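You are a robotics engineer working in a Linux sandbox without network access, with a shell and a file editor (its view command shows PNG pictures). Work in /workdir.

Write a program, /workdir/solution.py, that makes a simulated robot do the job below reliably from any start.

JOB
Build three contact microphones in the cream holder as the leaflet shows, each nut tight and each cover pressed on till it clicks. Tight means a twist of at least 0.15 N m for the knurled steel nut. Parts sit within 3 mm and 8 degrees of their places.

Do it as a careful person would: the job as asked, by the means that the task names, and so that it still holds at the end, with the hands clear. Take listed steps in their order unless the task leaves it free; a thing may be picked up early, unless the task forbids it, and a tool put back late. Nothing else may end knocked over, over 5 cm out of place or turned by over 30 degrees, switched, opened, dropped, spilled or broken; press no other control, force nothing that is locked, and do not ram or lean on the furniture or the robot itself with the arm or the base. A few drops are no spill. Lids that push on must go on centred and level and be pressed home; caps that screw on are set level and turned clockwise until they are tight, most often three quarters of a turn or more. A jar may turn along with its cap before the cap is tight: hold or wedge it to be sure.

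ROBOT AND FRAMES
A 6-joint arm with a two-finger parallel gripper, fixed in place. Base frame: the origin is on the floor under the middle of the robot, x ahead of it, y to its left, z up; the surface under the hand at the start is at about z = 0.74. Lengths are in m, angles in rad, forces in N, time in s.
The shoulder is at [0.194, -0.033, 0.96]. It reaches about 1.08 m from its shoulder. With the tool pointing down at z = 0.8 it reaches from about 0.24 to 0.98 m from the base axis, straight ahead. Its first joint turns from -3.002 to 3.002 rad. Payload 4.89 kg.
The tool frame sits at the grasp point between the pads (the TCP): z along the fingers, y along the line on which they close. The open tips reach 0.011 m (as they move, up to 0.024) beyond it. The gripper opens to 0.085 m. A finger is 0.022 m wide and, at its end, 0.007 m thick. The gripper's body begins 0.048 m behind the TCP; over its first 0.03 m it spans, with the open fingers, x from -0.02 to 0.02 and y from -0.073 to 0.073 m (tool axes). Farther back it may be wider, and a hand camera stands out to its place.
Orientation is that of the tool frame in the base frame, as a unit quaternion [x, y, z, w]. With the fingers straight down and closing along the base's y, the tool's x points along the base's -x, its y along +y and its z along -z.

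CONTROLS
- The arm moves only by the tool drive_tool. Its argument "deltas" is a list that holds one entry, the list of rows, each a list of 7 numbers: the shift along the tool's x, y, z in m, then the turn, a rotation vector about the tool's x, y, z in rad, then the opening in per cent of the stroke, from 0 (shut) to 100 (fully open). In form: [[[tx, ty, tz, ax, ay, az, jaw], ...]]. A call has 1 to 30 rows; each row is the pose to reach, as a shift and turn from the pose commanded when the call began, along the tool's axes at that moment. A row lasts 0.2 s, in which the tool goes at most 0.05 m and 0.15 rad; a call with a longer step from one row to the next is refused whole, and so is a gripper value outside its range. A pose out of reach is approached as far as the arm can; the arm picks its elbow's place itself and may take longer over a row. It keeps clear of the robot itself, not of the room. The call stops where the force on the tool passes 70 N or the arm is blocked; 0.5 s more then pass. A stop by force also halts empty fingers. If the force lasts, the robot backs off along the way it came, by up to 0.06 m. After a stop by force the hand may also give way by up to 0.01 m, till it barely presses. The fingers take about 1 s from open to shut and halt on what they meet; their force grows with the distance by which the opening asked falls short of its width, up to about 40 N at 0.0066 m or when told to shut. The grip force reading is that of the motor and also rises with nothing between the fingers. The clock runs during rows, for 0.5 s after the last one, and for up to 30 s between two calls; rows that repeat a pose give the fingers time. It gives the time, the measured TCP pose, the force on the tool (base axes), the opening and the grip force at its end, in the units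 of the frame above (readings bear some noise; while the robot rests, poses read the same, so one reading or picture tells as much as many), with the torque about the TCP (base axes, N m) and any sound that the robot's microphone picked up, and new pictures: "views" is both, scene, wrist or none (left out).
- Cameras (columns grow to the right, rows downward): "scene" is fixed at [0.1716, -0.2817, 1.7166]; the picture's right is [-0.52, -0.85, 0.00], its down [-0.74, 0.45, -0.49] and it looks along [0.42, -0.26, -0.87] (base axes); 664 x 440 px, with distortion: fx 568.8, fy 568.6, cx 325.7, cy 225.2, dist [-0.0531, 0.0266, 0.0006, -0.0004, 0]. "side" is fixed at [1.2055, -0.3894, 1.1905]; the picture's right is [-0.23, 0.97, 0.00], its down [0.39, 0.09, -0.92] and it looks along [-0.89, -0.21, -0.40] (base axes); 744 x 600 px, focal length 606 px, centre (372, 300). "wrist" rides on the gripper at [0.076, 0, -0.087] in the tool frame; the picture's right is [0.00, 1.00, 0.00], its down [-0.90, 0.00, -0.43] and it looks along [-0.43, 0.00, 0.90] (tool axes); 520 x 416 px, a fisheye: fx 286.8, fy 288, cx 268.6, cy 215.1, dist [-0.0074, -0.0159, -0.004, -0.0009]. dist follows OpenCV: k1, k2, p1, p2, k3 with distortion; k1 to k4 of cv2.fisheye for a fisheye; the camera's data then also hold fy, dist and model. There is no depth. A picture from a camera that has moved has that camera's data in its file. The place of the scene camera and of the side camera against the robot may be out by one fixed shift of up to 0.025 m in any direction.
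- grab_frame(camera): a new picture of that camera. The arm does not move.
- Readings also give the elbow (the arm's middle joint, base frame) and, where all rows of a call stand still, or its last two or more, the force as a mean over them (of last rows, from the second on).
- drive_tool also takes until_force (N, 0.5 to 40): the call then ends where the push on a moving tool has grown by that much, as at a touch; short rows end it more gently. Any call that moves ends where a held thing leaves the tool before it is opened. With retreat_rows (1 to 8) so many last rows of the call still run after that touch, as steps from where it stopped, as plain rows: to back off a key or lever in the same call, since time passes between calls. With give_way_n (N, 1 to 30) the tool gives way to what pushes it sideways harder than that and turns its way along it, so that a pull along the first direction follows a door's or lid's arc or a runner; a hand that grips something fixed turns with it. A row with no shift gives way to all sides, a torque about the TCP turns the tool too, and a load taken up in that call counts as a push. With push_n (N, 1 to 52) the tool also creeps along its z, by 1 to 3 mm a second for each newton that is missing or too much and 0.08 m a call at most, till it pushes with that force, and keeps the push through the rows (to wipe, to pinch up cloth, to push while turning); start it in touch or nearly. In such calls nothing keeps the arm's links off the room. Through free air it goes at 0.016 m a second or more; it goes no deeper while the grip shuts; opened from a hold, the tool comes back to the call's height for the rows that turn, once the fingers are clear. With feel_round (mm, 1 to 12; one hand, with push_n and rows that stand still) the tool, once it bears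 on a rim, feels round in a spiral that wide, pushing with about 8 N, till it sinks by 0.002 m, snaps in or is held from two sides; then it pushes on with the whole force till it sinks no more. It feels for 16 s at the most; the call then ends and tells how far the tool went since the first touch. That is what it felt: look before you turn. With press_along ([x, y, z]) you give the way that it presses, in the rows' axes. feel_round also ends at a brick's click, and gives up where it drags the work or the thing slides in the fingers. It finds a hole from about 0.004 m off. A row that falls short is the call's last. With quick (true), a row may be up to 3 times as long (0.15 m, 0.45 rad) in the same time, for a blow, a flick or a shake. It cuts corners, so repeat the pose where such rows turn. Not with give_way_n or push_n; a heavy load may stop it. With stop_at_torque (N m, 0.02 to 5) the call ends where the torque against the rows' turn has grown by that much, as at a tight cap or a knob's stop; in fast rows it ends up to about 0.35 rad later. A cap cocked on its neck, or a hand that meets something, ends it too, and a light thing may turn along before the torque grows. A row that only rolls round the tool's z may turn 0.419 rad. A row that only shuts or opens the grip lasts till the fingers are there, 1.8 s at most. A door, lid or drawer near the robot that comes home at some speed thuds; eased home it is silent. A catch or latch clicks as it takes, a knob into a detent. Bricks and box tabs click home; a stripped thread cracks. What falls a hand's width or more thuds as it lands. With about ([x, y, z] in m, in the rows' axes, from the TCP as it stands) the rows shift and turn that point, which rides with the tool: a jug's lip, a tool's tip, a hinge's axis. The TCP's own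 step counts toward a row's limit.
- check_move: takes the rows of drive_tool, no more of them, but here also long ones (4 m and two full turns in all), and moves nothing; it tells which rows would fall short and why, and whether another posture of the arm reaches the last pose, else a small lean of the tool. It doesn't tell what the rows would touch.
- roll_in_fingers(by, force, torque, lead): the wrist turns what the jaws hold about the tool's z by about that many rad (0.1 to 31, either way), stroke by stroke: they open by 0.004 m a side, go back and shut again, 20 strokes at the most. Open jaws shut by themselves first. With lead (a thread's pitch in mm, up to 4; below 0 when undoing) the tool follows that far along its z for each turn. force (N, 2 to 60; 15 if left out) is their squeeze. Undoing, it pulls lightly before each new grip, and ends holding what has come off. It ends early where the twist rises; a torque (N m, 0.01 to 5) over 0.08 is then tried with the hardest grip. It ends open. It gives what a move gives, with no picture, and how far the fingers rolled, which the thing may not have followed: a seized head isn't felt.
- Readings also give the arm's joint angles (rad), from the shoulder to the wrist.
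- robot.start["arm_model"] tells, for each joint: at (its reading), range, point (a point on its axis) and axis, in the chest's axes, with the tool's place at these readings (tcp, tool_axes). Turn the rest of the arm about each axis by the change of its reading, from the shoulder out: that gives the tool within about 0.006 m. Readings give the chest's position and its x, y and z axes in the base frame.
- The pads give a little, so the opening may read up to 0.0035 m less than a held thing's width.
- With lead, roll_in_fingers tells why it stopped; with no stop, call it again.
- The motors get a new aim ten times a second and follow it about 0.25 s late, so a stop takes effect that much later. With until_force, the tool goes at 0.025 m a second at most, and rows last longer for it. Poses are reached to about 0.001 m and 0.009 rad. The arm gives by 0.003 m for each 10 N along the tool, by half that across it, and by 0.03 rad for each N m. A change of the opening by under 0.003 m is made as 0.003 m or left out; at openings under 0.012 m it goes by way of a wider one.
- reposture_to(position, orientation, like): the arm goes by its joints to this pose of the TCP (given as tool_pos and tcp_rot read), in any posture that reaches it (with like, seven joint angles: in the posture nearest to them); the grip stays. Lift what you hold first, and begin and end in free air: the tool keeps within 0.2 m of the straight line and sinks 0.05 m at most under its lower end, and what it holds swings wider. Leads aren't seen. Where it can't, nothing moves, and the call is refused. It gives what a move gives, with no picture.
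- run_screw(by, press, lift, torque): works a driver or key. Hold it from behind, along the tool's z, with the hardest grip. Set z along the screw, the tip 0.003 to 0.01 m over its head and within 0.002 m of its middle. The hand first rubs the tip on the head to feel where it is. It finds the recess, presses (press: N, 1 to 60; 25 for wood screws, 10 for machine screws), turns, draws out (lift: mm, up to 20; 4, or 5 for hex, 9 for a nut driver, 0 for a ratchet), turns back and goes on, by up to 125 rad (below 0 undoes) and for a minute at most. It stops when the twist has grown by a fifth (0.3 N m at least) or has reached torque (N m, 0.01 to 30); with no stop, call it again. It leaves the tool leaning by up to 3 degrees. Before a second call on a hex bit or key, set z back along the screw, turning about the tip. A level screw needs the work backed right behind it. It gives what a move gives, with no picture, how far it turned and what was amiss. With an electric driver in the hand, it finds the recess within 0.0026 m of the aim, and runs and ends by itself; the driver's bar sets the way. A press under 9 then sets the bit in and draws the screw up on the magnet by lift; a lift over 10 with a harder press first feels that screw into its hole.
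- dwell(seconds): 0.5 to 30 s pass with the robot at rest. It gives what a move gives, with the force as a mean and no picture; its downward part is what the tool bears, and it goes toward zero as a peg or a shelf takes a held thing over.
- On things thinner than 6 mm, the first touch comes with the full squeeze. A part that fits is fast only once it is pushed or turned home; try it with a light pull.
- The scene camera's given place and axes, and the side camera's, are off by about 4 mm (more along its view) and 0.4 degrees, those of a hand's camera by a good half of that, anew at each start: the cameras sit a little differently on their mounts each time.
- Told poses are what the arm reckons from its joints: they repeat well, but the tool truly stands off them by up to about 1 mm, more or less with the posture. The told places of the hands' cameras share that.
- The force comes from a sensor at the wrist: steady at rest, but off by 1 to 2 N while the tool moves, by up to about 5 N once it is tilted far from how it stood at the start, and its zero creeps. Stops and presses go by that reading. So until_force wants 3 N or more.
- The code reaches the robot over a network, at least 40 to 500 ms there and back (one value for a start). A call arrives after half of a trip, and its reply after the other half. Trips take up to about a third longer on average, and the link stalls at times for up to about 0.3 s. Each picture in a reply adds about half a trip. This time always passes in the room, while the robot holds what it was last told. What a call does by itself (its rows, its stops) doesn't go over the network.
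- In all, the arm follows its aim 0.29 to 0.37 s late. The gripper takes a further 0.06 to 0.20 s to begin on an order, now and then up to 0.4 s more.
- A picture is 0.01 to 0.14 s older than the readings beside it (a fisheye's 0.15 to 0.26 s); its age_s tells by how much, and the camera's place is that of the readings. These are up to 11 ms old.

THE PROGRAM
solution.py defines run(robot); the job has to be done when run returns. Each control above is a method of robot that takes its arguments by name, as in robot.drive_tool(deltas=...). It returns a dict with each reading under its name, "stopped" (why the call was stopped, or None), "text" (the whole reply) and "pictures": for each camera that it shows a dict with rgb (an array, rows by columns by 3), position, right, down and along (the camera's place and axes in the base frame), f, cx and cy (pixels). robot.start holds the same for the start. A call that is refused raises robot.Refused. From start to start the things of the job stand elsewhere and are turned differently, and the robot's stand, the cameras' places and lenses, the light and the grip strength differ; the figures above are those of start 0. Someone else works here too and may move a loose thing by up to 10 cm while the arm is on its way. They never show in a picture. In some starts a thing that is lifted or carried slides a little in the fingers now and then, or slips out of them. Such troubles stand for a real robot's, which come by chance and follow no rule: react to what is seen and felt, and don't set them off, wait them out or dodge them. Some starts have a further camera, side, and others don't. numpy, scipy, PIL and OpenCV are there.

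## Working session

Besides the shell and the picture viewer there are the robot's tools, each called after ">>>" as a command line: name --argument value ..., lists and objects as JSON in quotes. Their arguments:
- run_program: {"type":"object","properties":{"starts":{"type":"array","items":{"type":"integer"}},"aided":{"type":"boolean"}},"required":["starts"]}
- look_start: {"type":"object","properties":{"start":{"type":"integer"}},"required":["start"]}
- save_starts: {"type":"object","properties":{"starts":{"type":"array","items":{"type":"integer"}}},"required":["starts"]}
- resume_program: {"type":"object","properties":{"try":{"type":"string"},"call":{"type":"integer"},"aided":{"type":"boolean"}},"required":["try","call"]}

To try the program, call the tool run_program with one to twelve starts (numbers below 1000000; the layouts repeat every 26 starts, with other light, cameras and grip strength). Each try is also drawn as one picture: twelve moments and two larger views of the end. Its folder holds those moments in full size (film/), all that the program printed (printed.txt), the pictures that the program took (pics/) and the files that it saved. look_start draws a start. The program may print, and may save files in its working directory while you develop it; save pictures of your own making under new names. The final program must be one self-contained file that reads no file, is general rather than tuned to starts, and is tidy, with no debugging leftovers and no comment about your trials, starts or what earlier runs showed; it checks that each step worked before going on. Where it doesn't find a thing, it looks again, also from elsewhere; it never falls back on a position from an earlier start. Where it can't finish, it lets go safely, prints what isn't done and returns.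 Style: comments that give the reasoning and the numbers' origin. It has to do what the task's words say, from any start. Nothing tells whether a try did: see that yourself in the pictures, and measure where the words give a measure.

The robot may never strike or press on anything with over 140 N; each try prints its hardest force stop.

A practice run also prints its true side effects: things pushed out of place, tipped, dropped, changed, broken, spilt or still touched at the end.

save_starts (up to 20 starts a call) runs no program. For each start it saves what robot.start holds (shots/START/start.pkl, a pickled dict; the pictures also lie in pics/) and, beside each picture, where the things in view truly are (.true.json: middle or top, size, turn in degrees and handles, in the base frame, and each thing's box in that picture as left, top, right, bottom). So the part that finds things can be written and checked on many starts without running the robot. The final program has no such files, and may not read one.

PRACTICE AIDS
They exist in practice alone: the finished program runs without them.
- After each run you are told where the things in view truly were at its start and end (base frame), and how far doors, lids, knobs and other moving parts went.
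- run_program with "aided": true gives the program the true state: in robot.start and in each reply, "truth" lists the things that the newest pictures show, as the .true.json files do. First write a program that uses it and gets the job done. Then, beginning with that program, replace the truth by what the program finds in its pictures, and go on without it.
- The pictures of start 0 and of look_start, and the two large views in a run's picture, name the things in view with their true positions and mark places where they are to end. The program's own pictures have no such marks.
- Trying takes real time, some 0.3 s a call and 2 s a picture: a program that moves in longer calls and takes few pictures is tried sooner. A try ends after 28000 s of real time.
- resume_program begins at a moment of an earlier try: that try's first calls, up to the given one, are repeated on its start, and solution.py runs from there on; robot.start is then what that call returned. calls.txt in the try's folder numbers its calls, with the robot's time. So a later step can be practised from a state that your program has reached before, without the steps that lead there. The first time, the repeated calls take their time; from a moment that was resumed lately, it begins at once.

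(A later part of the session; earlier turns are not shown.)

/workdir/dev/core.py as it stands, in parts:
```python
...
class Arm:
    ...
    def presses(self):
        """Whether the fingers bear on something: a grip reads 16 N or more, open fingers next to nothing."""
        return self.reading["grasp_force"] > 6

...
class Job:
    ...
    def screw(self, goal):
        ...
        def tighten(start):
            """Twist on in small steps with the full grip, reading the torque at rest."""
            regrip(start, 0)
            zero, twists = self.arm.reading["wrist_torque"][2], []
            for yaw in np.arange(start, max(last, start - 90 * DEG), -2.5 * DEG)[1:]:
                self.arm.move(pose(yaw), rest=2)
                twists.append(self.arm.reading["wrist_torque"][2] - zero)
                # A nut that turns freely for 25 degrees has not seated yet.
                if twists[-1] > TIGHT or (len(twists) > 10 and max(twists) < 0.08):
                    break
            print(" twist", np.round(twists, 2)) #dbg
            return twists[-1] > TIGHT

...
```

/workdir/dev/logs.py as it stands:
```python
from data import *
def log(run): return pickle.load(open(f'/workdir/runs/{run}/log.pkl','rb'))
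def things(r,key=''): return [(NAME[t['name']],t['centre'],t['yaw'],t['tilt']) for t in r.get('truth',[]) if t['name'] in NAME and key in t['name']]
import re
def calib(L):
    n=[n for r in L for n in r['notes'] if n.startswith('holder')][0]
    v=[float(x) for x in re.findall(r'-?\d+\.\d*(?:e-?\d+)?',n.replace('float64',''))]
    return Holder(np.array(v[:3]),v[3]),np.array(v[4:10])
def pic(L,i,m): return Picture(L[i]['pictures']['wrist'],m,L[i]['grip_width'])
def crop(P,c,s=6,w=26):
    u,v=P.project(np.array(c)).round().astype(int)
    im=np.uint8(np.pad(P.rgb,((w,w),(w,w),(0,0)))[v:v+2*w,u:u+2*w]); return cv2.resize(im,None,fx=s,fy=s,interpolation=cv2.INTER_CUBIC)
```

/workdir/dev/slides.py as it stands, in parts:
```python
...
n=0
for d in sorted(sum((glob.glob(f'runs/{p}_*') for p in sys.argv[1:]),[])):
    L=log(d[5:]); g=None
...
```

>>> run_program --starts '[24,25,26,42,36,55,33,45,40,44,46,31]' --aided true

```text
start 24: the program ran to its end; ended at 910 s after 369 calls; force stops 0; side effects: none; picture: runs/019_start24/film.png
truly, at the start (base frame, m): microphone foot middle [0.51, -0.571, 0.764], turned 110.0 degrees; pink piezo washer middle [0.65, -0.674, 0.744], turned -142.0 degrees; brass weight middle [0.609, -0.608, 0.745], turned 76.0 degrees; microphone foot middle [0.448, -0.579, 0.764], turned -32.0 degrees; pink piezo washer middle [0.62, -0.541, 0.744], turned 87.0 degrees; purple weight middle [0.343, -0.639, 0.745], turned -61.0 degrees; microphone foot middle [0.747, -0.481, 0.764], turned 30.0 degrees; pink piezo washer middle [0.72, -0.669, 0.744], turned -44.0 degrees; black weight middle [0.54, -0.628, 0.745], turned 12.0 degrees; knurled steel nut middle [0.365, -0.575, 0.744], turned -110.0 degrees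; red microphone cover middle [0.569, -0.556, 0.759], turned 166.0 degrees; knurled steel nut middle [0.37, -0.762, 0.744], turned 48.0 degrees; yellow microphone cover middle [0.4, -0.515, 0.759], turned 138.0 degrees; knurled steel nut middle [0.458, -0.513, 0.744], turned 128.0 degrees; blue microphone cover middle [0.374, -0.447, 0.759], turned -135.0 degrees; wooden tray middle [0.115, -0.586, 0.754], turned 180.0 degrees
truly, at the end (base frame, m): microphone foot middle [0.507, -0.701, 0.774], turned 58.0 degrees; pink piezo washer middle [0.58, -0.701, 0.776], turned -25.0 degrees; brass weight middle [0.579, -0.701, 0.785], turned 104.0 degrees; microphone foot middle [0.436, -0.701, 0.774], turned -62.0 degrees; pink piezo washer middle [0.436, -0.701, 0.776], turned 99.0 degrees; purple weight middle [0.507, -0.701, 0.785], turned 15.0 degrees; microphone foot middle [0.579, -0.701, 0.774], turned -62.0 degrees; pink piezo washer middle [0.507, -0.701, 0.776], turned 77.0 degrees; black weight middle [0.436, -0.701, 0.785], turned -20.0 degrees; knurled steel nut middle [0.436, -0.701, 0.794], turned -86.0 degrees; red microphone cover middle [0.579, -0.701, 0.785], turned -164.0 degrees; knurled steel nut middle [0.579, -0.701, 0.794], turned 175.0 degrees; yellow microphone cover middle [0.507, -0.701, 0.785], turned 139.0 degrees; knurled steel nut middle [0.508, -0.701, 0.794], turned 76.0 degrees; blue microphone cover middle [0.436, -0.701, 0.785], turned 166.0 degrees; yellow guard cage middle [0.825, -0.506, 0.779], turned -180.0 degrees
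['All three microphones are built.']

start 25: the program ran to its end; ended at 756 s after 319 calls; force stops 0; side effects: none; picture: runs/019_start25/film.png
truly, at the start (base frame, m): microphone foot middle [0.511, -0.534, 0.764], turned -125.0 degrees; pink piezo washer middle [0.553, -0.594, 0.744], turned 87.0 degrees; brass weight middle [0.26, -0.671, 0.745], turned 40.0 degrees; microphone foot middle [0.603, -0.766, 0.764], turned 76.0 degrees; pink piezo washer middle [0.432, -0.585, 0.744], turned 137.0 degrees; purple weight middle [0.228, -0.776, 0.745], turned 45.0 degrees; microphone foot middle [0.534, -0.662, 0.764], turned 105.0 degrees; pink piezo washer middle [0.383, -0.478, 0.744], turned -169.0 degrees; black weight middle [0.374, -0.627, 0.745], turned 25.0 degrees; knurled steel nut middle [0.239, -0.472, 0.744], turned -171.0 degrees; red microphone cover middle [0.266, -0.537, 0.759], turned -146.0 degrees; knurled steel nut middle [0.643, -0.66, 0.744], turned -94.0 degrees; yellow microphone cover middle [0.36, -0.531, 0.759], turned -175.0 degrees; knurled steel nut middle [0.609, -0.574, 0.744], turned -91.0 degrees; blue microphone cover middle [0.276, -0.609, 0.759], turned -19.0 degrees
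truly, at the end (base frame, m): microphone foot middle [0.408, -0.751, 0.774], turned -62.0 degrees; pink piezo washer middle [0.407, -0.751, 0.776], turned 85.0 degrees; brass weight middle [0.48, -0.751, 0.785], turned 67.0 degrees; microphone foot middle [0.479, -0.751, 0.774], turned 58.0 degrees; pink piezo washer middle [0.336, -0.751, 0.776], turned 119.0 degrees; purple weight middle [0.407, -0.751, 0.785], turned -18.0 degrees; microphone foot middle [0.335, -0.751, 0.774], turned 118.0 degrees; pink piezo washer middle [0.48, -0.751, 0.776], turned -152.0 degrees; black weight middle [0.335, -0.751, 0.785], turned 7.0 degrees; knurled steel nut middle [0.48, -0.751, 0.794], turned -148.0 degrees; red microphone cover middle [0.479, -0.751, 0.785], turned -72.0 degrees; knurled steel nut middle [0.335, -0.751, 0.794], turned -104.0 degrees; yellow microphone cover middle [0.408, -0.751, 0.785], turned 126.0 degrees; knurled steel nut middle [0.408, -0.751, 0.794], turned -114.0 degrees; blue microphone cover middle [0.335, -0.751, 0.785], turned -35.0 degrees; yellow guard cage middle [0.725, -0.556, 0.779], turned -180.0 degrees
['All three microphones are built.']

start 26: the program ran to its end; ended at 929 s after 401 calls; force stops 0; side effects: none; picture: runs/019_start26/film.png
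truly, at the start (base frame, m): microphone foot middle [0.493, -0.576, 0.764], turned 93.0 degrees; pink piezo washer middle [0.49, -0.638, 0.744], turned -24.0 degrees; brass weight middle [0.651, -0.581, 0.745], turned -177.0 degrees; microphone foot middle [0.553, -0.627, 0.764], turned 100.0 degrees; pink piezo washer middle [0.695, -0.62, 0.744], turned 63.0 degrees; purple weight middle [0.606, -0.546, 0.745], turned -93.0 degrees; microphone foot middle [0.656, -0.487, 0.764], turned 86.0 degrees; pink piezo washer middle [0.608, -0.648, 0.744], turned 113.0 degrees; black weight middle [0.349, -0.669, 0.745], turned 116.0 degrees; knurled steel nut middle [0.549, -0.555, 0.744], turned 160.0 degrees; red microphone cover middle [0.331, -0.587, 0.759], turned -56.0 degrees; knurled steel nut middle [0.606, -0.49, 0.744], turned -171.0 degrees; yellow microphone cover middle [0.336, -0.498, 0.759], turned -34.0 degrees; knurled steel nut middle [0.424, -0.571, 0.744], turned -146.0 degrees; blue microphone cover middle [0.423, -0.638, 0.759], turned -60.0 degrees; wooden tray middle [0.115, -0.636, 0.754], turned 180.0 degrees
truly, at the end (base frame, m): microphone foot middle [0.435, -0.751, 0.774], turned 58.0 degrees; pink piezo washer middle [0.579, -0.751, 0.776], turned -71.0 degrees; brass weight middle [0.58, -0.751, 0.785], turned -164.0 degrees; microphone foot middle [0.507, -0.751, 0.774], turned 118.0 degrees; pink piezo washer middle [0.436, -0.751, 0.776], turned 30.0 degrees; purple weight middle [0.508, -0.751, 0.785], turned -51.0 degrees; microphone foot middle [0.579, -0.751, 0.774], turned -122.0 degrees; pink piezo washer middle [0.508, -0.751, 0.776], turned 110.0 degrees; black weight middle [0.436, -0.751, 0.785], turned 174.0 degrees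; knurled steel nut middle [0.435, -0.751, 0.794], turned 170.0 degrees; red microphone cover middle [0.579, -0.751, 0.785], turned 19.0 degrees; knurled steel nut middle [0.579, -0.751, 0.794], turned 32.0 degrees; yellow microphone cover middle [0.507, -0.751, 0.785], turned -34.0 degrees; knurled steel nut middle [0.507, -0.751, 0.794], turned -157.0 degrees; blue microphone cover middle [0.435, -0.751, 0.785], turned -90.0 degrees; microphone leaflet middle [0.524, -0.923, 0.873], turned 170.0 degrees
['All three microphones are built.']

start 42: the program ran to its end; ended at 960 s after 378 calls; force stops 0; side effects: none; picture: runs/019_start42/film.png
truly, at the start (base frame, m): microphone foot middle [0.594, -0.667, 0.764], turned -1.0 degrees; pink piezo washer middle [0.375, -0.531, 0.744], turned 128.0 degrees; brass weight middle [0.312, -0.787, 0.745], turned -174.0 degrees; microphone foot middle [0.518, -0.59, 0.764], turned -99.0 degrees; pink piezo washer middle [0.537, -0.643, 0.744], turned -24.0 degrees; purple weight middle [0.445, -0.518, 0.745], turned 113.0 degrees; microphone foot middle [0.654, -0.638, 0.764], turned -81.0 degrees; pink piezo washer middle [0.409, -0.696, 0.744], turned -33.0 degrees; black weight middle [0.474, -0.723, 0.745], turned 28.0 degrees; knurled steel nut middle [0.264, -0.791, 0.744], turned 83.0 degrees; red microphone cover middle [0.259, -0.651, 0.759], turned -21.0 degrees; knurled steel nut middle [0.429, -0.579, 0.744], turned -86.0 degrees; yellow microphone cover middle [0.354, -0.586, 0.759], turned 151.0 degrees; knurled steel nut middle [0.68, -0.538, 0.744], turned -68.0 degrees; blue microphone cover middle [0.315, -0.725, 0.759], turned -125.0 degrees
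truly, at the end (base frame, m): microphone foot middle [0.458, -0.801, 0.774], turned 118.0 degrees; pink piezo washer middle [0.529, -0.801, 0.776], turned -40.0 degrees; brass weight middle [0.53, -0.801, 0.785], turned 109.0 degrees; microphone foot middle [0.53, -0.801, 0.774], turned -2.0 degrees; pink piezo washer middle [0.386, -0.801, 0.776], turned -24.0 degrees; purple weight middle [0.458, -0.801, 0.785], turned -65.0 degrees; microphone foot middle [0.385, -0.801, 0.774], turned -62.0 degrees; pink piezo washer middle [0.458, -0.801, 0.776], turned -33.0 degrees; black weight middle [0.386, -0.801, 0.785], turned 11.0 degrees; knurled steel nut middle [0.53, -0.801, 0.794], turned 171.0 degrees; red microphone cover middle [0.53, -0.801, 0.785], turned 84.0 degrees; knurled steel nut middle [0.385, -0.801, 0.794], turned -170.0 degrees; yellow microphone cover middle [0.458, -0.801, 0.785], turned 79.0 degrees; knurled steel nut middle [0.458, -0.801, 0.794], turned -106.0 degrees; blue microphone cover middle [0.385, -0.801, 0.785], turned -141.0 degrees; yellow guard cage middle [0.775, -0.606, 0.779], turned -180.0 degrees
['All three microphones are built.']

start 36: the program ran to its end; ended at 1124 s after 474 calls; force stops 0; side effects: none; picture: runs/019_start36/film.png
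truly, at the start (base frame, m): microphone foot middle [0.737, -0.612, 0.764], turned -58.0 degrees; pink piezo washer middle [0.573, -0.638, 0.744], turned 30.0 degrees; brass weight middle [0.388, -0.724, 0.745], turned 44.0 degrees; microphone foot middle [0.341, -0.667, 0.764], turned 8.0 degrees; pink piezo washer middle [0.406, -0.653, 0.744], turned -151.0 degrees; purple weight middle [0.66, -0.68, 0.745], turned -174.0 degrees; microphone foot middle [0.726, -0.815, 0.764], turned 37.0 degrees; pink piezo washer middle [0.339, -0.838, 0.744], turned 28.0 degrees; black weight middle [0.579, -0.539, 0.745], turned -64.0 degrees; knurled steel nut middle [0.598, -0.722, 0.744], turned -171.0 degrees; red microphone cover middle [0.297, -0.536, 0.759], turned -169.0 degrees; knurled steel nut middle [0.476, -0.681, 0.744], turned -50.0 degrees; yellow microphone cover middle [0.395, -0.579, 0.759], turned 17.0 degrees; knurled steel nut middle [0.547, -0.7, 0.744], turned -20.0 degrees; blue microphone cover middle [0.508, -0.557, 0.759], turned -137.0 degrees; wooden tray middle [0.115, -0.686, 0.754], turned 180.0 degrees
truly, at the end (base frame, m): microphone foot middle [0.58, -0.801, 0.774], turned -122.0 degrees; pink piezo washer middle [0.436, -0.801, 0.776], turned 48.0 degrees; brass weight middle [0.579, -0.801, 0.785], turned 59.0 degrees; microphone foot middle [0.507, -0.801, 0.774], turned 58.0 degrees; pink piezo washer middle [0.507, -0.801, 0.776], turned -162.0 degrees; purple weight middle [0.508, -0.801, 0.785], turned -177.0 degrees; microphone foot middle [0.435, -0.801, 0.774], turned 118.0 degrees; pink piezo washer middle [0.579, -0.801, 0.776], turned 40.0 degrees; black weight middle [0.435, -0.801, 0.785], turned -81.0 degrees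; knurled steel nut middle [0.507, -0.801, 0.794], turned -162.0 degrees; red microphone cover middle [0.58, -0.801, 0.785], turned -64.0 degrees; knurled steel nut middle [0.435, -0.801, 0.794], turned -44.0 degrees; yellow microphone cover middle [0.507, -0.801, 0.785], turned -163.0 degrees; knurled steel nut middle [0.58, -0.801, 0.794], turned -10.0 degrees; blue microphone cover middle [0.435, -0.801, 0.785], turned 59.0 degrees; yellow guard cage middle [0.825, -0.606, 0.779], turned -180.0 degrees
['All three microphones are built.']

start 55: the program ran to its end; ended at 1073 s after 458 calls; force stops 0; side effects: none; picture: runs/019_start55/film.png
truly, at the start (base frame, m): microphone foot middle [0.526, -0.703, 0.764], turned -2.0 degrees; pink piezo washer middle [0.696, -0.637, 0.744], turned -10.0 degrees; brass weight middle [0.631, -0.726, 0.745], turned -9.0 degrees; microphone foot middle [0.592, -0.641, 0.764], turned 108.0 degrees; pink piezo washer middle [0.376, -0.709, 0.744], turned -179.0 degrees; purple weight middle [0.594, -0.527, 0.745], turned -93.0 degrees; microphone foot middle [0.426, -0.708, 0.764], turned -90.0 degrees; pink piezo washer middle [0.416, -0.587, 0.744], turned 86.0 degrees; black weight middle [0.609, -0.867, 0.745], turned 149.0 degrees; knurled steel nut middle [0.294, -0.548, 0.744], turned 47.0 degrees; red microphone cover middle [0.53, -0.577, 0.759], turned -138.0 degrees; knurled steel nut middle [0.323, -0.723, 0.744], turned 63.0 degrees; yellow microphone cover middle [0.463, -0.539, 0.759], turned -90.0 degrees; knurled steel nut middle [0.506, -0.647, 0.744], turned 34.0 degrees; blue microphone cover middle [0.382, -0.638, 0.759], turned -96.0 degrees; wooden tray middle [0.115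, -0.686, 0.754], turned 180.0 degrees
truly, at the end (base frame, m): microphone foot middle [0.508, -0.801, 0.774], turned -3.0 degrees; pink piezo washer middle [0.436, -0.801, 0.776], turned -44.0 degrees; brass weight middle [0.579, -0.801, 0.785], turned 34.0 degrees; microphone foot middle [0.435, -0.801, 0.774], turned 117.0 degrees; pink piezo washer middle [0.579, -0.802, 0.776], turned -119.0 degrees; purple weight middle [0.508, -0.801, 0.785], turned 86.0 degrees; microphone foot middle [0.579, -0.801, 0.774], turned -120.0 degrees; pink piezo washer middle [0.508, -0.801, 0.776], turned 158.0 degrees; black weight middle [0.436, -0.801, 0.785], turned 102.0 degrees; knurled steel nut middle [0.579, -0.801, 0.795], turned 52.0 degrees; red microphone cover middle [0.53, -0.577, 0.759], turned -138.0 degrees; knurled steel nut middle [0.508, -0.801, 0.794], turned 145.0 degrees; yellow microphone cover middle [0.463, -0.539, 0.759], turned -90.0 degrees; knurled steel nut middle [0.435, -0.801, 0.794], turned 14.0 degrees; blue microphone cover middle [0.382, -0.638, 0.759], turned -96.0 degrees; yellow guard cage middle [0.825, -0.606, 0.779], turned -180.0 degrees
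['Stopped: a nut did not come tight. Not fitted: nut (red pocket), blue cover (blue pocket), yellow cover (yellow pocket), red cover (red pocket).']

start 33: the program ran to its end; ended at 902 s after 381 calls; force stops 0; side effects: none; picture: runs/019_start33/film.png
truly, at the start (base frame, m): microphone foot middle [0.698, -0.585, 0.764], turned 168.0 degrees; pink piezo washer middle [0.578, -0.642, 0.744], turned -99.0 degrees; brass weight middle [0.507, -0.679, 0.745], turned -179.0 degrees; microphone foot middle [0.582, -0.716, 0.764], turned -175.0 degrees; pink piezo washer middle [0.306, -0.597, 0.744], turned -66.0 degrees; purple weight middle [0.469, -0.736, 0.745], turned 114.0 degrees; microphone foot middle [0.694, -0.742, 0.764], turned -79.0 degrees; pink piezo washer middle [0.6, -0.583, 0.744], turned -70.0 degrees; black weight middle [0.69, -0.528, 0.745], turned -141.0 degrees; knurled steel nut middle [0.417, -0.706, 0.744], turned 131.0 degrees; red microphone cover middle [0.27, -0.758, 0.759], turned -146.0 degrees; knurled steel nut middle [0.432, -0.647, 0.744], turned -54.0 degrees; yellow microphone cover middle [0.338, -0.692, 0.759], turned 70.0 degrees; knurled steel nut middle [0.363, -0.56, 0.744], turned -35.0 degrees; blue microphone cover middle [0.441, -0.586, 0.759], turned -57.0 degrees; wooden tray middle [0.065, -0.686, 0.754], turned 180.0 degrees
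truly, at the end (base frame, m): microphone foot middle [0.458, -0.801, 0.774], turned 118.0 degrees; pink piezo washer middle [0.385, -0.801, 0.776], turned -116.0 degrees; brass weight middle [0.53, -0.801, 0.785], turned -167.0 degrees; microphone foot middle [0.386, -0.801, 0.774], turned -122.0 degrees; pink piezo washer middle [0.53, -0.801, 0.776], turned 8.0 degrees; purple weight middle [0.458, -0.801, 0.785], turned 112.0 degrees; microphone foot middle [0.529, -0.801, 0.774], turned -122.0 degrees; pink piezo washer middle [0.458, -0.801, 0.776], turned -132.0 degrees; black weight middle [0.386, -0.801, 0.785], turned -143.0 degrees; knurled steel nut middle [0.458, -0.801, 0.794], turned 106.0 degrees; red microphone cover middle [0.529, -0.801, 0.785], turned -71.0 degrees; knurled steel nut middle [0.386, -0.801, 0.794], turned -73.0 degrees; yellow microphone cover middle [0.458, -0.801, 0.785], turned 70.0 degrees; knurled steel nut middle [0.529, -0.801, 0.794], turned 105.0 degrees; blue microphone cover middle [0.386, -0.801, 0.785], turned -11.0 degrees; yellow guard cage middle [0.775, -0.606, 0.779], turned -180.0 degrees
['All three microphones are built.']

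start 45: the program ran to its end; ended at 774 s after 328 calls; force stops 0; side effects: none; picture: runs/019_start45/film.png
truly, at the start (base frame, m): microphone foot middle [0.557, -0.598, 0.764], turned -113.0 degrees; pink piezo washer middle [0.495, -0.534, 0.744], turned -8.0 degrees; brass weight middle [0.266, -0.539, 0.745], turned 58.0 degrees; microphone foot middle [0.527, -0.745, 0.764], turned -36.0 degrees; pink piezo washer middle [0.32, -0.49, 0.744], turned 115.0 degrees; purple weight middle [0.214, -0.644, 0.745], turned 5.0 degrees; microphone foot middle [0.417, -0.507, 0.764], turned -177.0 degrees; pink piezo washer middle [0.464, -0.65, 0.744], turned 177.0 degrees; black weight middle [0.184, -0.756, 0.745], turned -49.0 degrees; knurled steel nut middle [0.189, -0.552, 0.744], turned 17.0 degrees; red microphone cover middle [0.427, -0.584, 0.759], turned 97.0 degrees; knurled steel nut middle [0.583, -0.679, 0.744], turned -28.0 degrees; yellow microphone cover middle [0.348, -0.626, 0.759], turned -132.0 degrees; knurled steel nut middle [0.403, -0.659, 0.744], turned -110.0 degrees; blue microphone cover middle [0.175, -0.702, 0.759], turned 63.0 degrees
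truly, at the end (base frame, m): microphone foot middle [0.285, -0.751, 0.774], turned -122.0 degrees; pink piezo washer middle [0.357, -0.751, 0.776], turned 50.0 degrees; brass weight middle [0.43, -0.751, 0.785], turned 117.0 degrees; microphone foot middle [0.358, -0.751, 0.774], turned -62.0 degrees; pink piezo washer middle [0.429, -0.751, 0.776], turned 114.0 degrees; purple weight middle [0.358, -0.751, 0.785], turned 60.0 degrees; microphone foot middle [0.429, -0.751, 0.774], turned -122.0 degrees; pink piezo washer middle [0.286, -0.751, 0.776], turned 161.0 degrees; black weight middle [0.286, -0.751, 0.785], turned -21.0 degrees; knurled steel nut middle [0.429, -0.751, 0.794], turned 84.0 degrees; red microphone cover middle [0.429, -0.751, 0.785], turned 97.0 degrees; knurled steel nut middle [0.285, -0.751, 0.794], turned -38.0 degrees; yellow microphone cover middle [0.358, -0.751, 0.785], turned -132.0 degrees; knurled steel nut middle [0.358, -0.751, 0.794], turned -131.0 degrees; blue microphone cover middle [0.285, -0.751, 0.785], turned 123.0 degrees; yellow guard cage middle [0.675, -0.556, 0.779], turned -180.0 degrees
['All three microphones are built.']

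start 40: the program ran to its end; ended at 848 s after 333 calls; force stops 0; side effects: none; picture: runs/019_start40/film.png
truly, at the start (base frame, m): microphone foot middle [0.623, -0.683, 0.764], turned 122.0 degrees; pink piezo washer middle [0.403, -0.516, 0.744], turned -7.0 degrees; brass weight middle [0.307, -0.461, 0.745], turned -111.0 degrees; microphone foot middle [0.475, -0.445, 0.764], turned -95.0 degrees; pink piezo washer middle [0.378, -0.447, 0.744], turned 51.0 degrees; purple weight middle [0.373, -0.572, 0.745], turned 88.0 degrees; microphone foot middle [0.455, -0.577, 0.764], turned 51.0 degrees; pink piezo washer middle [0.519, -0.593, 0.744], turned 129.0 degrees; black weight middle [0.225, -0.583, 0.745], turned -149.0 degrees; knurled steel nut middle [0.516, -0.51, 0.744], turned -55.0 degrees; red microphone cover middle [0.223, -0.712, 0.759], turned 2.0 degrees; knurled steel nut middle [0.374, -0.616, 0.744], turned -97.0 degrees; yellow microphone cover middle [0.308, -0.594, 0.759], turned 140.0 degrees; knurled steel nut middle [0.602, -0.532, 0.744], turned -152.0 degrees; blue microphone cover middle [0.215, -0.528, 0.759], turned -89.0 degrees
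truly, at the end (base frame, m): microphone foot middle [0.336, -0.701, 0.774], turned 118.0 degrees; pink piezo washer middle [0.336, -0.701, 0.776], turned -9.0 degrees; brass weight middle [0.48, -0.701, 0.785], turned 35.0 degrees; microphone foot middle [0.479, -0.701, 0.774], turned -122.0 degrees; pink piezo washer middle [0.479, -0.701, 0.776], turned -102.0 degrees; purple weight middle [0.407, -0.701, 0.785], turned 117.0 degrees; microphone foot middle [0.408, -0.701, 0.774], turned 58.0 degrees; pink piezo washer middle [0.407, -0.701, 0.776], turned 142.0 degrees; black weight middle [0.336, -0.701, 0.785], turned 149.0 degrees; knurled steel nut middle [0.408, -0.701, 0.794], turned -62.0 degrees; red microphone cover middle [0.479, -0.701, 0.785], turned 17.0 degrees; knurled steel nut middle [0.479, -0.701, 0.794], turned -113.0 degrees; yellow microphone cover middle [0.408, -0.701, 0.785], turned 141.0 degrees; knurled steel nut middle [0.336, -0.701, 0.794], turned -160.0 degrees; blue microphone cover middle [0.336, -0.701, 0.785], turned -14.0 degrees; yellow guard cage middle [0.725, -0.506, 0.779], turned -180.0 degrees
['All three microphones are built.']

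start 44: the program ran to its end; ended at 840 s after 333 calls; force stops 0; side effects: none; picture: runs/019_start44/film.png
truly, at the start (base frame, m): microphone foot middle [0.321, -0.58, 0.764], turned 45.0 degrees; pink piezo washer middle [0.598, -0.494, 0.744], turned 135.0 degrees; brass weight middle [0.538, -0.49, 0.745], turned 157.0 degrees; microphone foot middle [0.562, -0.562, 0.764], turned 159.0 degrees; pink piezo washer middle [0.493, -0.516, 0.744], turned 13.0 degrees; purple weight middle [0.659, -0.535, 0.745], turned 50.0 degrees; microphone foot middle [0.672, -0.684, 0.764], turned -153.0 degrees; pink piezo washer middle [0.424, -0.591, 0.744], turned -4.0 degrees; black weight middle [0.331, -0.526, 0.745], turned 163.0 degrees; knurled steel nut middle [0.24, -0.64, 0.744], turned -53.0 degrees; red microphone cover middle [0.304, -0.662, 0.759], turned -102.0 degrees; knurled steel nut middle [0.587, -0.633, 0.744], turned 90.0 degrees; yellow microphone cover middle [0.265, -0.486, 0.759], turned -119.0 degrees; knurled steel nut middle [0.481, -0.604, 0.744], turned -152.0 degrees; blue microphone cover middle [0.426, -0.499, 0.759], turned -102.0 degrees; wooden tray middle [0.065, -0.586, 0.754], turned 180.0 degrees
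truly, at the end (base frame, m): microphone foot middle [0.385, -0.701, 0.774], turned 58.0 degrees; pink piezo washer middle [0.458, -0.701, 0.776], turned -166.0 degrees; brass weight middle [0.529, -0.701, 0.785], turned -155.0 degrees; microphone foot middle [0.457, -0.701, 0.774], turned 178.0 degrees; pink piezo washer middle [0.386, -0.701, 0.776], turned -35.0 degrees; purple weight middle [0.457, -0.701, 0.785], turned 50.0 degrees; microphone foot middle [0.53, -0.701, 0.774], turned 178.0 degrees; pink piezo washer middle [0.529, -0.701, 0.776], turned -9.0 degrees; black weight middle [0.385, -0.701, 0.785], turned 146.0 degrees; knurled steel nut middle [0.53, -0.701, 0.794], turned -78.0 degrees; red microphone cover middle [0.53, -0.701, 0.785], turned 3.0 degrees; knurled steel nut middle [0.385, -0.701, 0.794], turned 95.0 degrees; yellow microphone cover middle [0.457, -0.701, 0.785], turned -29.0 degrees; knurled steel nut middle [0.457, -0.701, 0.794], turned -130.0 degrees; blue microphone cover middle [0.385, -0.701, 0.785], turned -160.0 degrees; microphone leaflet middle [0.485, -0.851, 0.873], turned 178.0 degrees
['All three microphones are built.']

start 46: the program ran to its end; ended at 859 s after 317 calls; force stops 0; side effects: none; picture: runs/019_start46/film.png
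truly, at the start (base frame, m): microphone foot middle [0.565, -0.488, 0.764], turned -171.0 degrees; pink piezo washer middle [0.421, -0.597, 0.744], turned -150.0 degrees; brass weight middle [0.4, -0.692, 0.745], turned -122.0 degrees; microphone foot middle [0.505, -0.723, 0.764], turned -76.0 degrees; pink piezo washer middle [0.18, -0.541, 0.744], turned -38.0 degrees; purple weight middle [0.504, -0.636, 0.745], turned -64.0 degrees; microphone foot middle [0.567, -0.607, 0.764], turned -122.0 degrees; pink piezo washer middle [0.199, -0.615, 0.744], turned 84.0 degrees; black weight middle [0.233, -0.538, 0.745], turned -53.0 degrees; knurled steel nut middle [0.334, -0.615, 0.744], turned -137.0 degrees; red microphone cover middle [0.353, -0.549, 0.759], turned -136.0 degrees; knurled steel nut middle [0.507, -0.482, 0.744], turned -116.0 degrees; yellow microphone cover middle [0.319, -0.48, 0.759], turned 149.0 degrees; knurled steel nut middle [0.407, -0.643, 0.744], turned 80.0 degrees; blue microphone cover middle [0.215, -0.674, 0.759], turned -50.0 degrees
truly, at the end (base frame, m): microphone foot middle [0.357, -0.751, 0.774], turned 178.0 degrees; pink piezo washer middle [0.286, -0.751, 0.776], turned 162.0 degrees; brass weight middle [0.429, -0.751, 0.785], turned -110.0 degrees; microphone foot middle [0.43, -0.751, 0.774], turned -2.0 degrees; pink piezo washer middle [0.429, -0.751, 0.776], turned 49.0 degrees; purple weight middle [0.358, -0.751, 0.785], turned -66.0 degrees; microphone foot middle [0.285, -0.751, 0.774], turned 178.0 degrees; pink piezo washer middle [0.357, -0.751, 0.776], turned -160.0 degrees; black weight middle [0.285, -0.751, 0.785], turned -25.0 degrees; knurled steel nut middle [0.357, -0.751, 0.794], turned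 -145.0 degrees; red microphone cover middle [0.43, -0.751, 0.785], turned 179.0 degrees; knurled steel nut middle [0.43, -0.751, 0.794], turned -101.0 degrees; yellow microphone cover middle [0.357, -0.751, 0.785], turned 149.0 degrees; knurled steel nut middle [0.285, -0.751, 0.794], turned 25.0 degrees; blue microphone cover middle [0.285, -0.751, 0.785], turned -65.0 degrees; yellow guard cage middle [0.675, -0.556, 0.779], turned -180.0 degrees
['All three microphones are built.']

start 31: the program ran to its end; ended at 870 s after 330 calls; force stops 0; side effects: none; picture: runs/019_start31/film.png
truly, at the start (base frame, m): microphone foot middle [0.512, -0.619, 0.764], turned 71.0 degrees; pink piezo washer middle [0.44, -0.55, 0.744], turned -128.0 degrees; brass weight middle [0.375, -0.684, 0.745], turned -149.0 degrees; microphone foot middle [0.251, -0.713, 0.764], turned -134.0 degrees; pink piezo washer middle [0.539, -0.719, 0.744], turned 19.0 degrees; purple weight middle [0.537, -0.555, 0.745], turned -63.0 degrees; microphone foot middle [0.45, -0.68, 0.764], turned -94.0 degrees; pink piezo washer middle [0.15, -0.744, 0.744], turned 104.0 degrees; black weight middle [0.459, -0.78, 0.745], turned 179.0 degrees; knurled steel nut middle [0.234, -0.544, 0.744], turned -34.0 degrees; red microphone cover middle [0.173, -0.675, 0.759], turned -95.0 degrees; knurled steel nut middle [0.112, -0.64, 0.744], turned -118.0 degrees; yellow microphone cover middle [0.319, -0.699, 0.759], turned -45.0 degrees; knurled steel nut middle [0.224, -0.592, 0.744], turned -155.0 degrees; blue microphone cover middle [0.113, -0.573, 0.759], turned -136.0 degrees; wooden tray middle [-0.085, -0.686, 0.754], turned 180.0 degrees
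truly, at the end (base frame, m): microphone foot middle [0.308, -0.801, 0.774], turned -2.0 degrees; pink piezo washer middle [0.379, -0.801, 0.776], turned -99.0 degrees; brass weight middle [0.379, -0.801, 0.785], turned -92.0 degrees; microphone foot middle [0.38, -0.801, 0.774], turned 178.0 degrees; pink piezo washer middle [0.235, -0.801, 0.776], turned 3.0 degrees; purple weight middle [0.308, -0.801, 0.785], turned -89.0 degrees; microphone foot middle [0.235, -0.801, 0.774], turned -121.0 degrees; pink piezo washer middle [0.307, -0.801, 0.776], turned 71.0 degrees; black weight middle [0.235, -0.801, 0.785], turned -105.0 degrees; knurled steel nut middle [0.308, -0.801, 0.794], turned -41.0 degrees; red microphone cover middle [0.38, -0.801, 0.785], turned -65.0 degrees; knurled steel nut middle [0.38, -0.801, 0.794], turned -4.0 degrees; yellow microphone cover middle [0.308, -0.801, 0.785], turned -45.0 degrees; knurled steel nut middle [0.235, -0.801, 0.794], turned -126.0 degrees; blue microphone cover middle [0.235, -0.801, 0.785], turned -61.0 degrees; yellow guard cage middle [0.625, -0.606, 0.779], turned -180.0 degrees
['All three microphones are built.']
```

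```bash
cd /workdir && ./py dev/summary.py 019 2>&1 | cut -c1-330; tail -48 runs/019_start55/trace.txt | cut -c1-200; grep -A30 "stroke 16" runs/018_start29/trace.txt | cut -c1-150 | head -28
```

```text
019_start24 All three microphones are built. t=910 min look 0.71 seen 0.57 check 0.48 caught [] tw [0.28, 0.26, 0.28] [6.02, 6.03, 6.02] push [14.9, 18.8, 21.7]
     15:parts 15  | 29:again 0.0288  | 36:parts 14  | 226:again 0.0205  | 233:parts 4  | 234:hole 3.43 3.59 | 246:parts 4  | 330:slide 0.83 | 350:slide -0.64
019_start25 All three microphones are built. t=756 min look 0.71 seen 0.65 check 0.57 caught [2.7] tw [0.31, 0.33, 0.38] [6.01, 6.05, 5.98] push [3.2, 24.1, 18.7, 14.4]
     15:parts 15  | 38:slide -0.44
019_start26 All three microphones are built. t=929 min look 0.74 seen 0.67 check 0.61 caught [] tw [0.28, 0.33, 0.3] [6.02, 5.99, 6.02] push [19.3, 23.0, 24.4]
     15:parts 15  | 27:parts 15 
019_start31 All three microphones are built. t=870 min look 0.73 seen 0.62 check 0.54 caught [1.4, 1.2] tw [0.27, 0.26, 0.31] [6.14, 6.12, 6.14] push [22.7, 22.6, 13.6]
     15:parts 15  | 74:slide -1.07 | 260:slide 0.86
019_start33 All three microphones are built. t=901 min look 0.72 seen 0.63 check 0.61 caught [18.2] tw [0.31, 0.32, 0.31] [6.05, 6.04, 6.01] push [17.9, 13.4, 28.2]
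     15:parts 15  | 38:slide -0.37
019_start36 All three microphones are built. t=1124 min look 0.72 seen 0.61 check 0.55 caught [2.0] tw [0.26, 0.29, 0.3] [6.0, 5.98, 6.04] push [21.8, 21.6, 19.9]
     15:parts 15  | 15:fetch foot  | 31:parts 15  | 43:slide -2.05 | 52:slide -0.41 | 409:slide -0.66 | 431:slide 0.98 | 455:slide -0.69
019_start40 All three microphones are built. t=848 min look 0.74 seen 0.66 check 0.66 caught [3.9] tw [0.3, 0.29, 0.27] [6.06, 6.03, 6.0] push [4.0, 19.3, 20.7, 23.8]
     15:parts 15  | 70:slide 0.59 | 88:slide 0.57 | 314:slide -0.69
019_start42 All three microphones are built. t=960 min look 0.79 seen 0.62 check 0.64 caught [] tw [0.28, 0.27, 0.28] [6.2, 6.14, 5.87] push [26.3, 19.1, 19.9]
     15:parts 15  | 27:parts 15  | 42:slide -4.64 | 100:slide -2.49
019_start44 All three microphones are built. t=840 min look 0.76 seen 0.6 check 0.64 caught [1.4] tw [0.35, 0.32, 0.37] [6.07, 6.01, 6.08] push [11.5, 24.0, 26.5]
     15:parts 15  | 54:parts 12  | 269:slide 0.87 | 274:slide -1.6
019_start45 All three microphones are built. t=774 min look 0.76 seen 0.62 check 0.52 caught [2.9] tw [0.32, 0.29, 0.31] [6.02, 6.03, 6.02] push [29.0, 20.4, 27.3]
     15:parts 15 
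019_start46 All three microphones are built. t=859 min look 0.71 seen 0.55 check 0.43 caught [3.5] tw [0.34, 0.29, 0.32] [6.04, 6.06, 6.02] push [15.5, 15.1, 22.6]
     15:parts 15 
019_start55 Stopped: a nut did not come tight. Not fitted: nut (red pocket), blue cover (blue pocket), t=1072 min look 0.67 seen 0.55 check 0.57 caught [4.0, 3.3] tw [0.29, 0.3, 0.06] [6.0, 6.01, 5.35] push [3.3]
     15:parts 15  | 15:fetch black weight  | 30:parts 15  | 31:hole 3.4 3.56
240 638.0  turn 5.17 0.0248 18.5 [-0.6, -0.5, -0.4] [-0.05, -0.15, 0.05] None
245 653.0  turn 5.6 0.0248 18.2 [-0.4, 0.6, -0.3] [-0.13, -0.1, 0.05] None
250 667.5  turn 6.01 0.0234 17.2 [-0.3, 0.6, -0.5] [-0.04, -0.16, 0.04] stopped in row 21: the torque grew by the amount a
263 686.1  twist [0.12 0.1  0.05 0.05 0.13 0.18 0.23 0.25 0.3 ]
265 689.9  check 1.0 [-0.5   0.03  0.  ] 0.0
265 689.9 plan nut 9.2 (array([ 0.297, -0.547,  0.767]), 360, 15) 120
266 694.7  look 0.96 [-0.   0.2  0. ] []
269 701.2  grip 0.0248 17.7 [-0.3, 0.1, 0.0] 3.36
269 701.2  seen 0.8 [0.12 0.39 0.  ] 0.0
271 707.3  seen 0.98 [ 0.03 -0.02  0.  ] 0.0
271 707.3  foot 0.53 [ 0.13 -0.33  0.  ]
273 711.8  lower True -0.49 [-0.4, 1.4, 0.6] 0.0248
274 713.0  stroke 16 175 70
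280 725.1  turn 0.12 0.0241 17.6 [-0.9, 1.1, -0.1] [-0.22, -0.14, 0.02] stopped in row 7: the torque grew by the amount as
285 734.9  turn 0.28 0.0241 17.9 [-0.3, 1.1, -1.1] [-0.2, -0.02, -0.02] stopped in row 10: the torque grew by the amount a
290 744.3  turn 0.45 0.0248 17.6 [-1.2, 1.0, -0.5] [-0.09, -0.19, 0.06] stopped in row 10: the torque grew by the amount a
295 756.2  turn 0.66 0.0248 17.3 [-0.6, 1.8, 0.5] [-0.27, -0.07, 0.02] stopped in row 13: the torque grew by the amount a
300 764.1  turn 0.72 0.0248 18.6 [0.1, 1.8, -0.3] [-0.17, 0.03, -0.06] stopped in row 4: the torque grew by the amount as
305 773.9  turn 0.93 0.0241 18.0 [-0.6, 2.0, -0.9] [-0.24, -0.11, 0.06] stopped in row 12: the torque grew by the amount a
310 785.1  turn 1.12 0.0241 17.9 [-2.6, 0.8, -1.0] [-0.19, -0.24, 0.07] stopped in row 11: the torque grew by the amount a
315 796.4  turn 1.28 0.0241 17.9 [-1.1, 1.4, -0.3] [-0.15, -0.1, 0.03] stopped in row 10: the torque grew by the amount a
320 806.5  turn 1.44 0.0248 18.5 [-0.8, 0.8, -1.0] [-0.18, -0.02, 0.02] stopped in row 9: the torque grew by the amount as
325 816.5  turn 1.6 0.0241 17.0 [-1.2, 1.2, -0.5] [-0.22, -0.12, 0.03] stopped in row 9: the torque grew by the amount as
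330 824.3  turn 1.63 0.0248 18.1 [-0.5, 2.0, -0.4] [-0.28, 0.0, -0.05] stopped in row 3: the torque grew by the amount as
335 833.2  turn 1.79 0.0241 17.9 [-1.0, 1.1, -0.5] [-0.18, -0.11, 0.03] stopped in row 10: the torque grew by the amount a
340 841.9  turn 1.9 0.0248 16.6 [-1.1, 1.4, 0.9] [-0.17, -0.12, 0.03] stopped in row 8: the torque grew by the amount as
345 852.3  turn 2.13 0.0248 17.9 [-1.0, 1.3, -1.6] [-0.07, -0.09, 0.03] stopped in row 14: the torque grew by the amount a
350 864.2  turn 2.34 0.0234 17.5 [-1.6, 1.2, 0.8] [-0.11, -0.15, 0.07] stopped in row 13: the torque grew by the amount a
355 874.2  turn 2.46 0.0241 16.1 [-1.2, 1.0, -0.6] [-0.16, -0.12, 0.01] stopped in row 7: the torque grew by the amount as
360 884.2  turn 2.68 0.0241 18.3 [-0.7, 2.0, 0.0] [-0.16, -0.15, 0.06] stopped in row 13: the torque grew by the amount a
365 895.9  turn 2.97 0.0245 17.4 [-1.1, 1.9, -0.2] [-0.13, -0.16, 0.09] None
370 906.4  turn 3.11 0.0241 17.1 [-1.0, 0.6, -0.1] [-0.13, 0.0, 0.03] stopped in row 9: the torque grew by the amount as
375 916.8  turn 3.26 0.0248 18.3 [-1.2, 2.1, -0.7] [-0.37, -0.1, 0.0] stopped in row 9: the torque grew by the amount as
380 927.5  turn 3.47 0.0241 17.9 [-0.5, 1.5, -1.0] [-0.14, -0.13, 0.03] stopped in row 12: the torque grew by the amount a
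385 937.8  turn 3.65 0.0234 17.3 [-1.0, 1.1, -1.3] [-0.23, -0.08, 0.03] stopped in row 11: the torque grew by the amount a
390 947.2  turn 3.79 0.0241 16.8 [-0.7, 1.2, -0.6] [-0.05, -0.14, 0.04] stopped in row 8: the torque grew by the amount as
395 958.4  turn 4.01 0.0248 17.7 [-0.4, 0.1, -0.2] [0.02, -0.07, 0.06] stopped in row 13: the torque grew by the amount a
400 967.9  turn 4.13 0.0248 18.5 [-0.8, 1.6, 0.4] [-0.26, -0.09, -0.02] stopped in row 7: the torque grew by the amount as
405 976.2  turn 4.22 0.0248 18.1 [-1.1, 0.8, 0.7] [-0.09, -0.04, -0.01] stopped in row 6: the torque grew by the amount as
410 984.9  turn 4.34 0.0248 17.7 [0.4, 1.7, 0.1] [-0.19, 0.02, -0.03] stopped in row 8: the torque grew by the amount as
415 994.1  turn 4.47 0.0245 17.9 [-0.9, 1.3, -0.5] [-0.14, -0.1, 0.01] stopped in row 8: the torque grew by the amount as
420 1003.3  turn 4.6 0.0241 18.3 [-0.1, 0.9, 0.0] [-0.1, 0.05, 0.0] stopped in row 9: the torque grew by the amount as
425 1013.1  turn 4.8 0.0248 17.8 [-0.9, 1.6, -0.2] [-0.26, -0.06, 0.04] stopped in row 11: the torque grew by the amount a
430 1022.4  turn 4.91 0.0248 17.7 [-0.6, 1.8, -0.7] [-0.18, -0.08, -0.01] stopped in row 7: the torque grew by the amount as
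435 1032.9  turn 5.2 0.0248 17.8 [-0.3, 2.1, -0.4] [-0.18, -0.12, 0.08] None
440 1044.2  turn 5.35 0.0245 16.8 [-1.5, 1.3, -0.2] [-0.27, -0.1, 0.0] stopped in row 9: the torque grew by the amount as
455 1065.4  twist [0.01 0.02 0.04 0.01 0.02 0.07 0.01 0.07 0.07 0.07 0.06]
455 1065.4 Stopped: a nut did not come tight. Not fitted: nut (red pocket), blue cover (blue pocket), yellow cover (yellow pocket), red cover (red pocket).
284 776.3  stroke 16 175 70
289 788.4  turn 0.29 0.0248 17.7 [-0.1, -1.4, 0.6] [0.01, -0.05, 0.01] None
294 800.9  turn 0.58 0.0248 17.5 [0.1, 0.0, 0.2] [0.02, -0.08, 0.01] None
299 814.8  turn 0.87 0.0248 18.3 [1.1, -1.6, 0.5] [0.02, -0.1, 0.01] None
304 828.6  turn 1.16 0.0248 17.4 [0.2, -0.6, 0.5] [0.15, 0.02, -0.04] stopped in row 15: the torque grew by the amount a
309 843.0  turn 1.46 0.0241 17.3 [-0.4, -0.2, 0.4] [0.05, -0.11, 0.02] None
314 856.1  turn 1.72 0.0241 17.5 [-0.1, -1.3, 1.3] [0.03, 0.04, -0.04] stopped in row 15: the torque grew by the amount a
319 869.4  turn 2.01 0.0248 17.0 [-0.1, -1.5, 1.6] [0.17, -0.05, -0.01] None
324 883.1  turn 2.3 0.0248 17.4 [-1.1, -0.9, 0.7] [0.14, -0.21, 0.05] None
329 896.5  turn 2.59 0.0248 17.1 [0.1, -0.6, 0.9] [0.12, -0.06, 0.01] None
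334 909.4  turn 2.83 0.0248 17.1 [-0.3, -0.5, 0.3] [-0.01, -0.11, -0.01] stopped in row 15: the torque grew by the amount a
339 922.9  turn 3.13 0.0248 17.3 [0.8, -0.7, 0.3] [0.07, 0.01, 0.0] None
344 935.0  turn 3.42 0.0248 16.6 [-0.3, -0.6, 0.8] [0.08, -0.06, 0.01] None
349 948.6  turn 3.71 0.0248 16.1 [-0.1, -0.6, 1.3] [0.02, -0.08, 0.03] None
354 961.4  turn 4.0 0.0248 17.9 [-0.2, -0.7, 0.6] [0.08, -0.07, 0.01] None
359 974.6  turn 4.29 0.0241 17.4 [0.4, -0.7, 1.0] [0.08, -0.05, 0.01] None
364 986.8  turn 4.58 0.0241 17.7 [-0.8, -0.3, -0.4] [0.01, -0.09, 0.02] None
369 999.6  turn 4.88 0.0241 18.0 [-0.3, -1.4, 0.8] [0.15, -0.09, 0.0] None
374 1011.3  turn 5.17 0.0241 17.6 [-0.3, -0.8, 1.2] [-0.02, -0.06, -0.01] None
379 1023.7  turn 5.46 0.0241 16.8 [-1.3, -0.7, 0.9] [0.13, -0.1, 0.03] None
384 1035.4  turn 5.75 0.0241 16.6 [-0.8, -2.3, 0.7] [0.15, -0.15, 0.03] None
389 1047.0  turn 6.02 0.0241 16.4 [-0.3, -1.6, 0.4] [0.16, -0.1, 0.01] stopped in row 15: the torque grew by the amount a
399 1063.0  twist [ 0.06 -0.03  0.07  0.19  0.21  0.26]
401 1067.6  check 0.94 [ 0.6  -0.21  0.  ] 0.0
401 1067.6 plan blue cover 1.7 (array([ 0.382, -0.638,  0.774]), 90, 0) 435
402 1071.1  look 0.63 [0.1 0.4 0. ] []
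405 1078.1  grip 0.0333 16.9 [0.8, 0.1, 1.4] 3.45
405 1078.1  seen 0.85 [-0.35 -0.48  0.  ] 0.0
```

```bash
cd /workdir && cat > dev/twist.py <<'E'
from logs import *
import glob,sys
from scipy.spatial.transform import Rotation as R
out=[]
for d in sorted(sum((glob.glob(f'runs/{p}_*') for p in sys.argv[1:]),[])):
    L=log(d[5:])
    for i,r in enumerate(L[:-1]):
        n=[x for x in r['notes'] if x.startswith(' twist')]
        if n:
            v=[float(x) for x in n[0][8:-1].split()]
            if v[-1]>.24:
                A=R.from_quat(r['tcp_rot']).as_matrix()
                dT=np.subtract(r['wrist_torque'],L[i+1]['wrist_torque']); dF=np.subtract(r['force'],L[i+1]['force'])
                arm=A[:,2]*0.022
                out.append((round(dT[2]-np.cross(arm,dF)[2],2),v[-1],d[5:],i,round(np.degrees(np.arccos(min(1,-A[2,2])))),len(v),dF.round(1).tolist(),r['grasp_force']))
out.sort()
for o in out[:14]+out[-4:]: print(o)
print(len(out),np.mean([o[0] for o in out]))
E
./py dev/twist.py 014 017 018 019
```

```text
(np.float64(0.23), 0.26, '019_start24', 219, 0, 3, [0.2, 0.5, 2.9], 32.1)
(np.float64(0.24), 0.26, '017_start3', 380, 16, 2, [0.7, -0.8, 0.5], 39.6)
(np.float64(0.24), 0.26, '017_start4', 279, 0, 10, [0.5, -0.3, -2.5], 33.9)
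(np.float64(0.25), 0.26, '017_start15', 217, 0, 4, [0.0, 0.3, 0.2], 34.7)
(np.float64(0.25), 0.27, '017_start8', 145, 0, 3, [1.3, -0.1, 2.0], 45.0)
(np.float64(0.25), 0.27, '018_start7', 215, 0, 3, [1.2, -1.3, 2.4], 32.6)
(np.float64(0.25), 0.28, '019_start24', 167, 0, 10, [-0.1, -0.1, 0.0], 31.6)
(np.float64(0.25), 0.29, '018_start21', 151, 0, 9, [0.1, -0.2, 0.1], 39.4)
(np.float64(0.26), 0.26, '018_start29', 399, 16, 6, [-0.5, -0.3, -0.3], 44.7)
(np.float64(0.26), 0.26, '018_start9', 208, 0, 4, [-0.4, 0.0, 2.5], 37.5)
(np.float64(0.26), 0.27, '017_start15', 275, 0, 9, [-0.6, 0.2, -0.4], 35.2)
(np.float64(0.26), 0.27, '017_start19', 280, 0, 2, [-0.6, -0.9, 2.4], 43.8)
(np.float64(0.26), 0.27, '018_start21', 327, 8, 11, [2.9, 0.9, -0.3], 39.9)
(np.float64(0.26), 0.27, '018_start23', 167, 0, 3, [-0.5, 0.1, 0.3], 42.8)
(np.float64(0.36), 0.37, '019_start44', 262, 0, 3, [0.2, -0.7, 0.1], 43.9)
(np.float64(0.37), 0.36, '017_start4', 220, 0, 3, [-0.5, -0.9, 2.9], 34.0)
(np.float64(0.37), 0.37, '017_start20', 145, 0, 3, [-3.4, -0.7, 2.2], 41.9)
(np.float64(0.38), 0.38, '018_start22', 252, 0, 3, [0.3, -0.2, 0.0], 42.7)
115 0.2965217391304348
```

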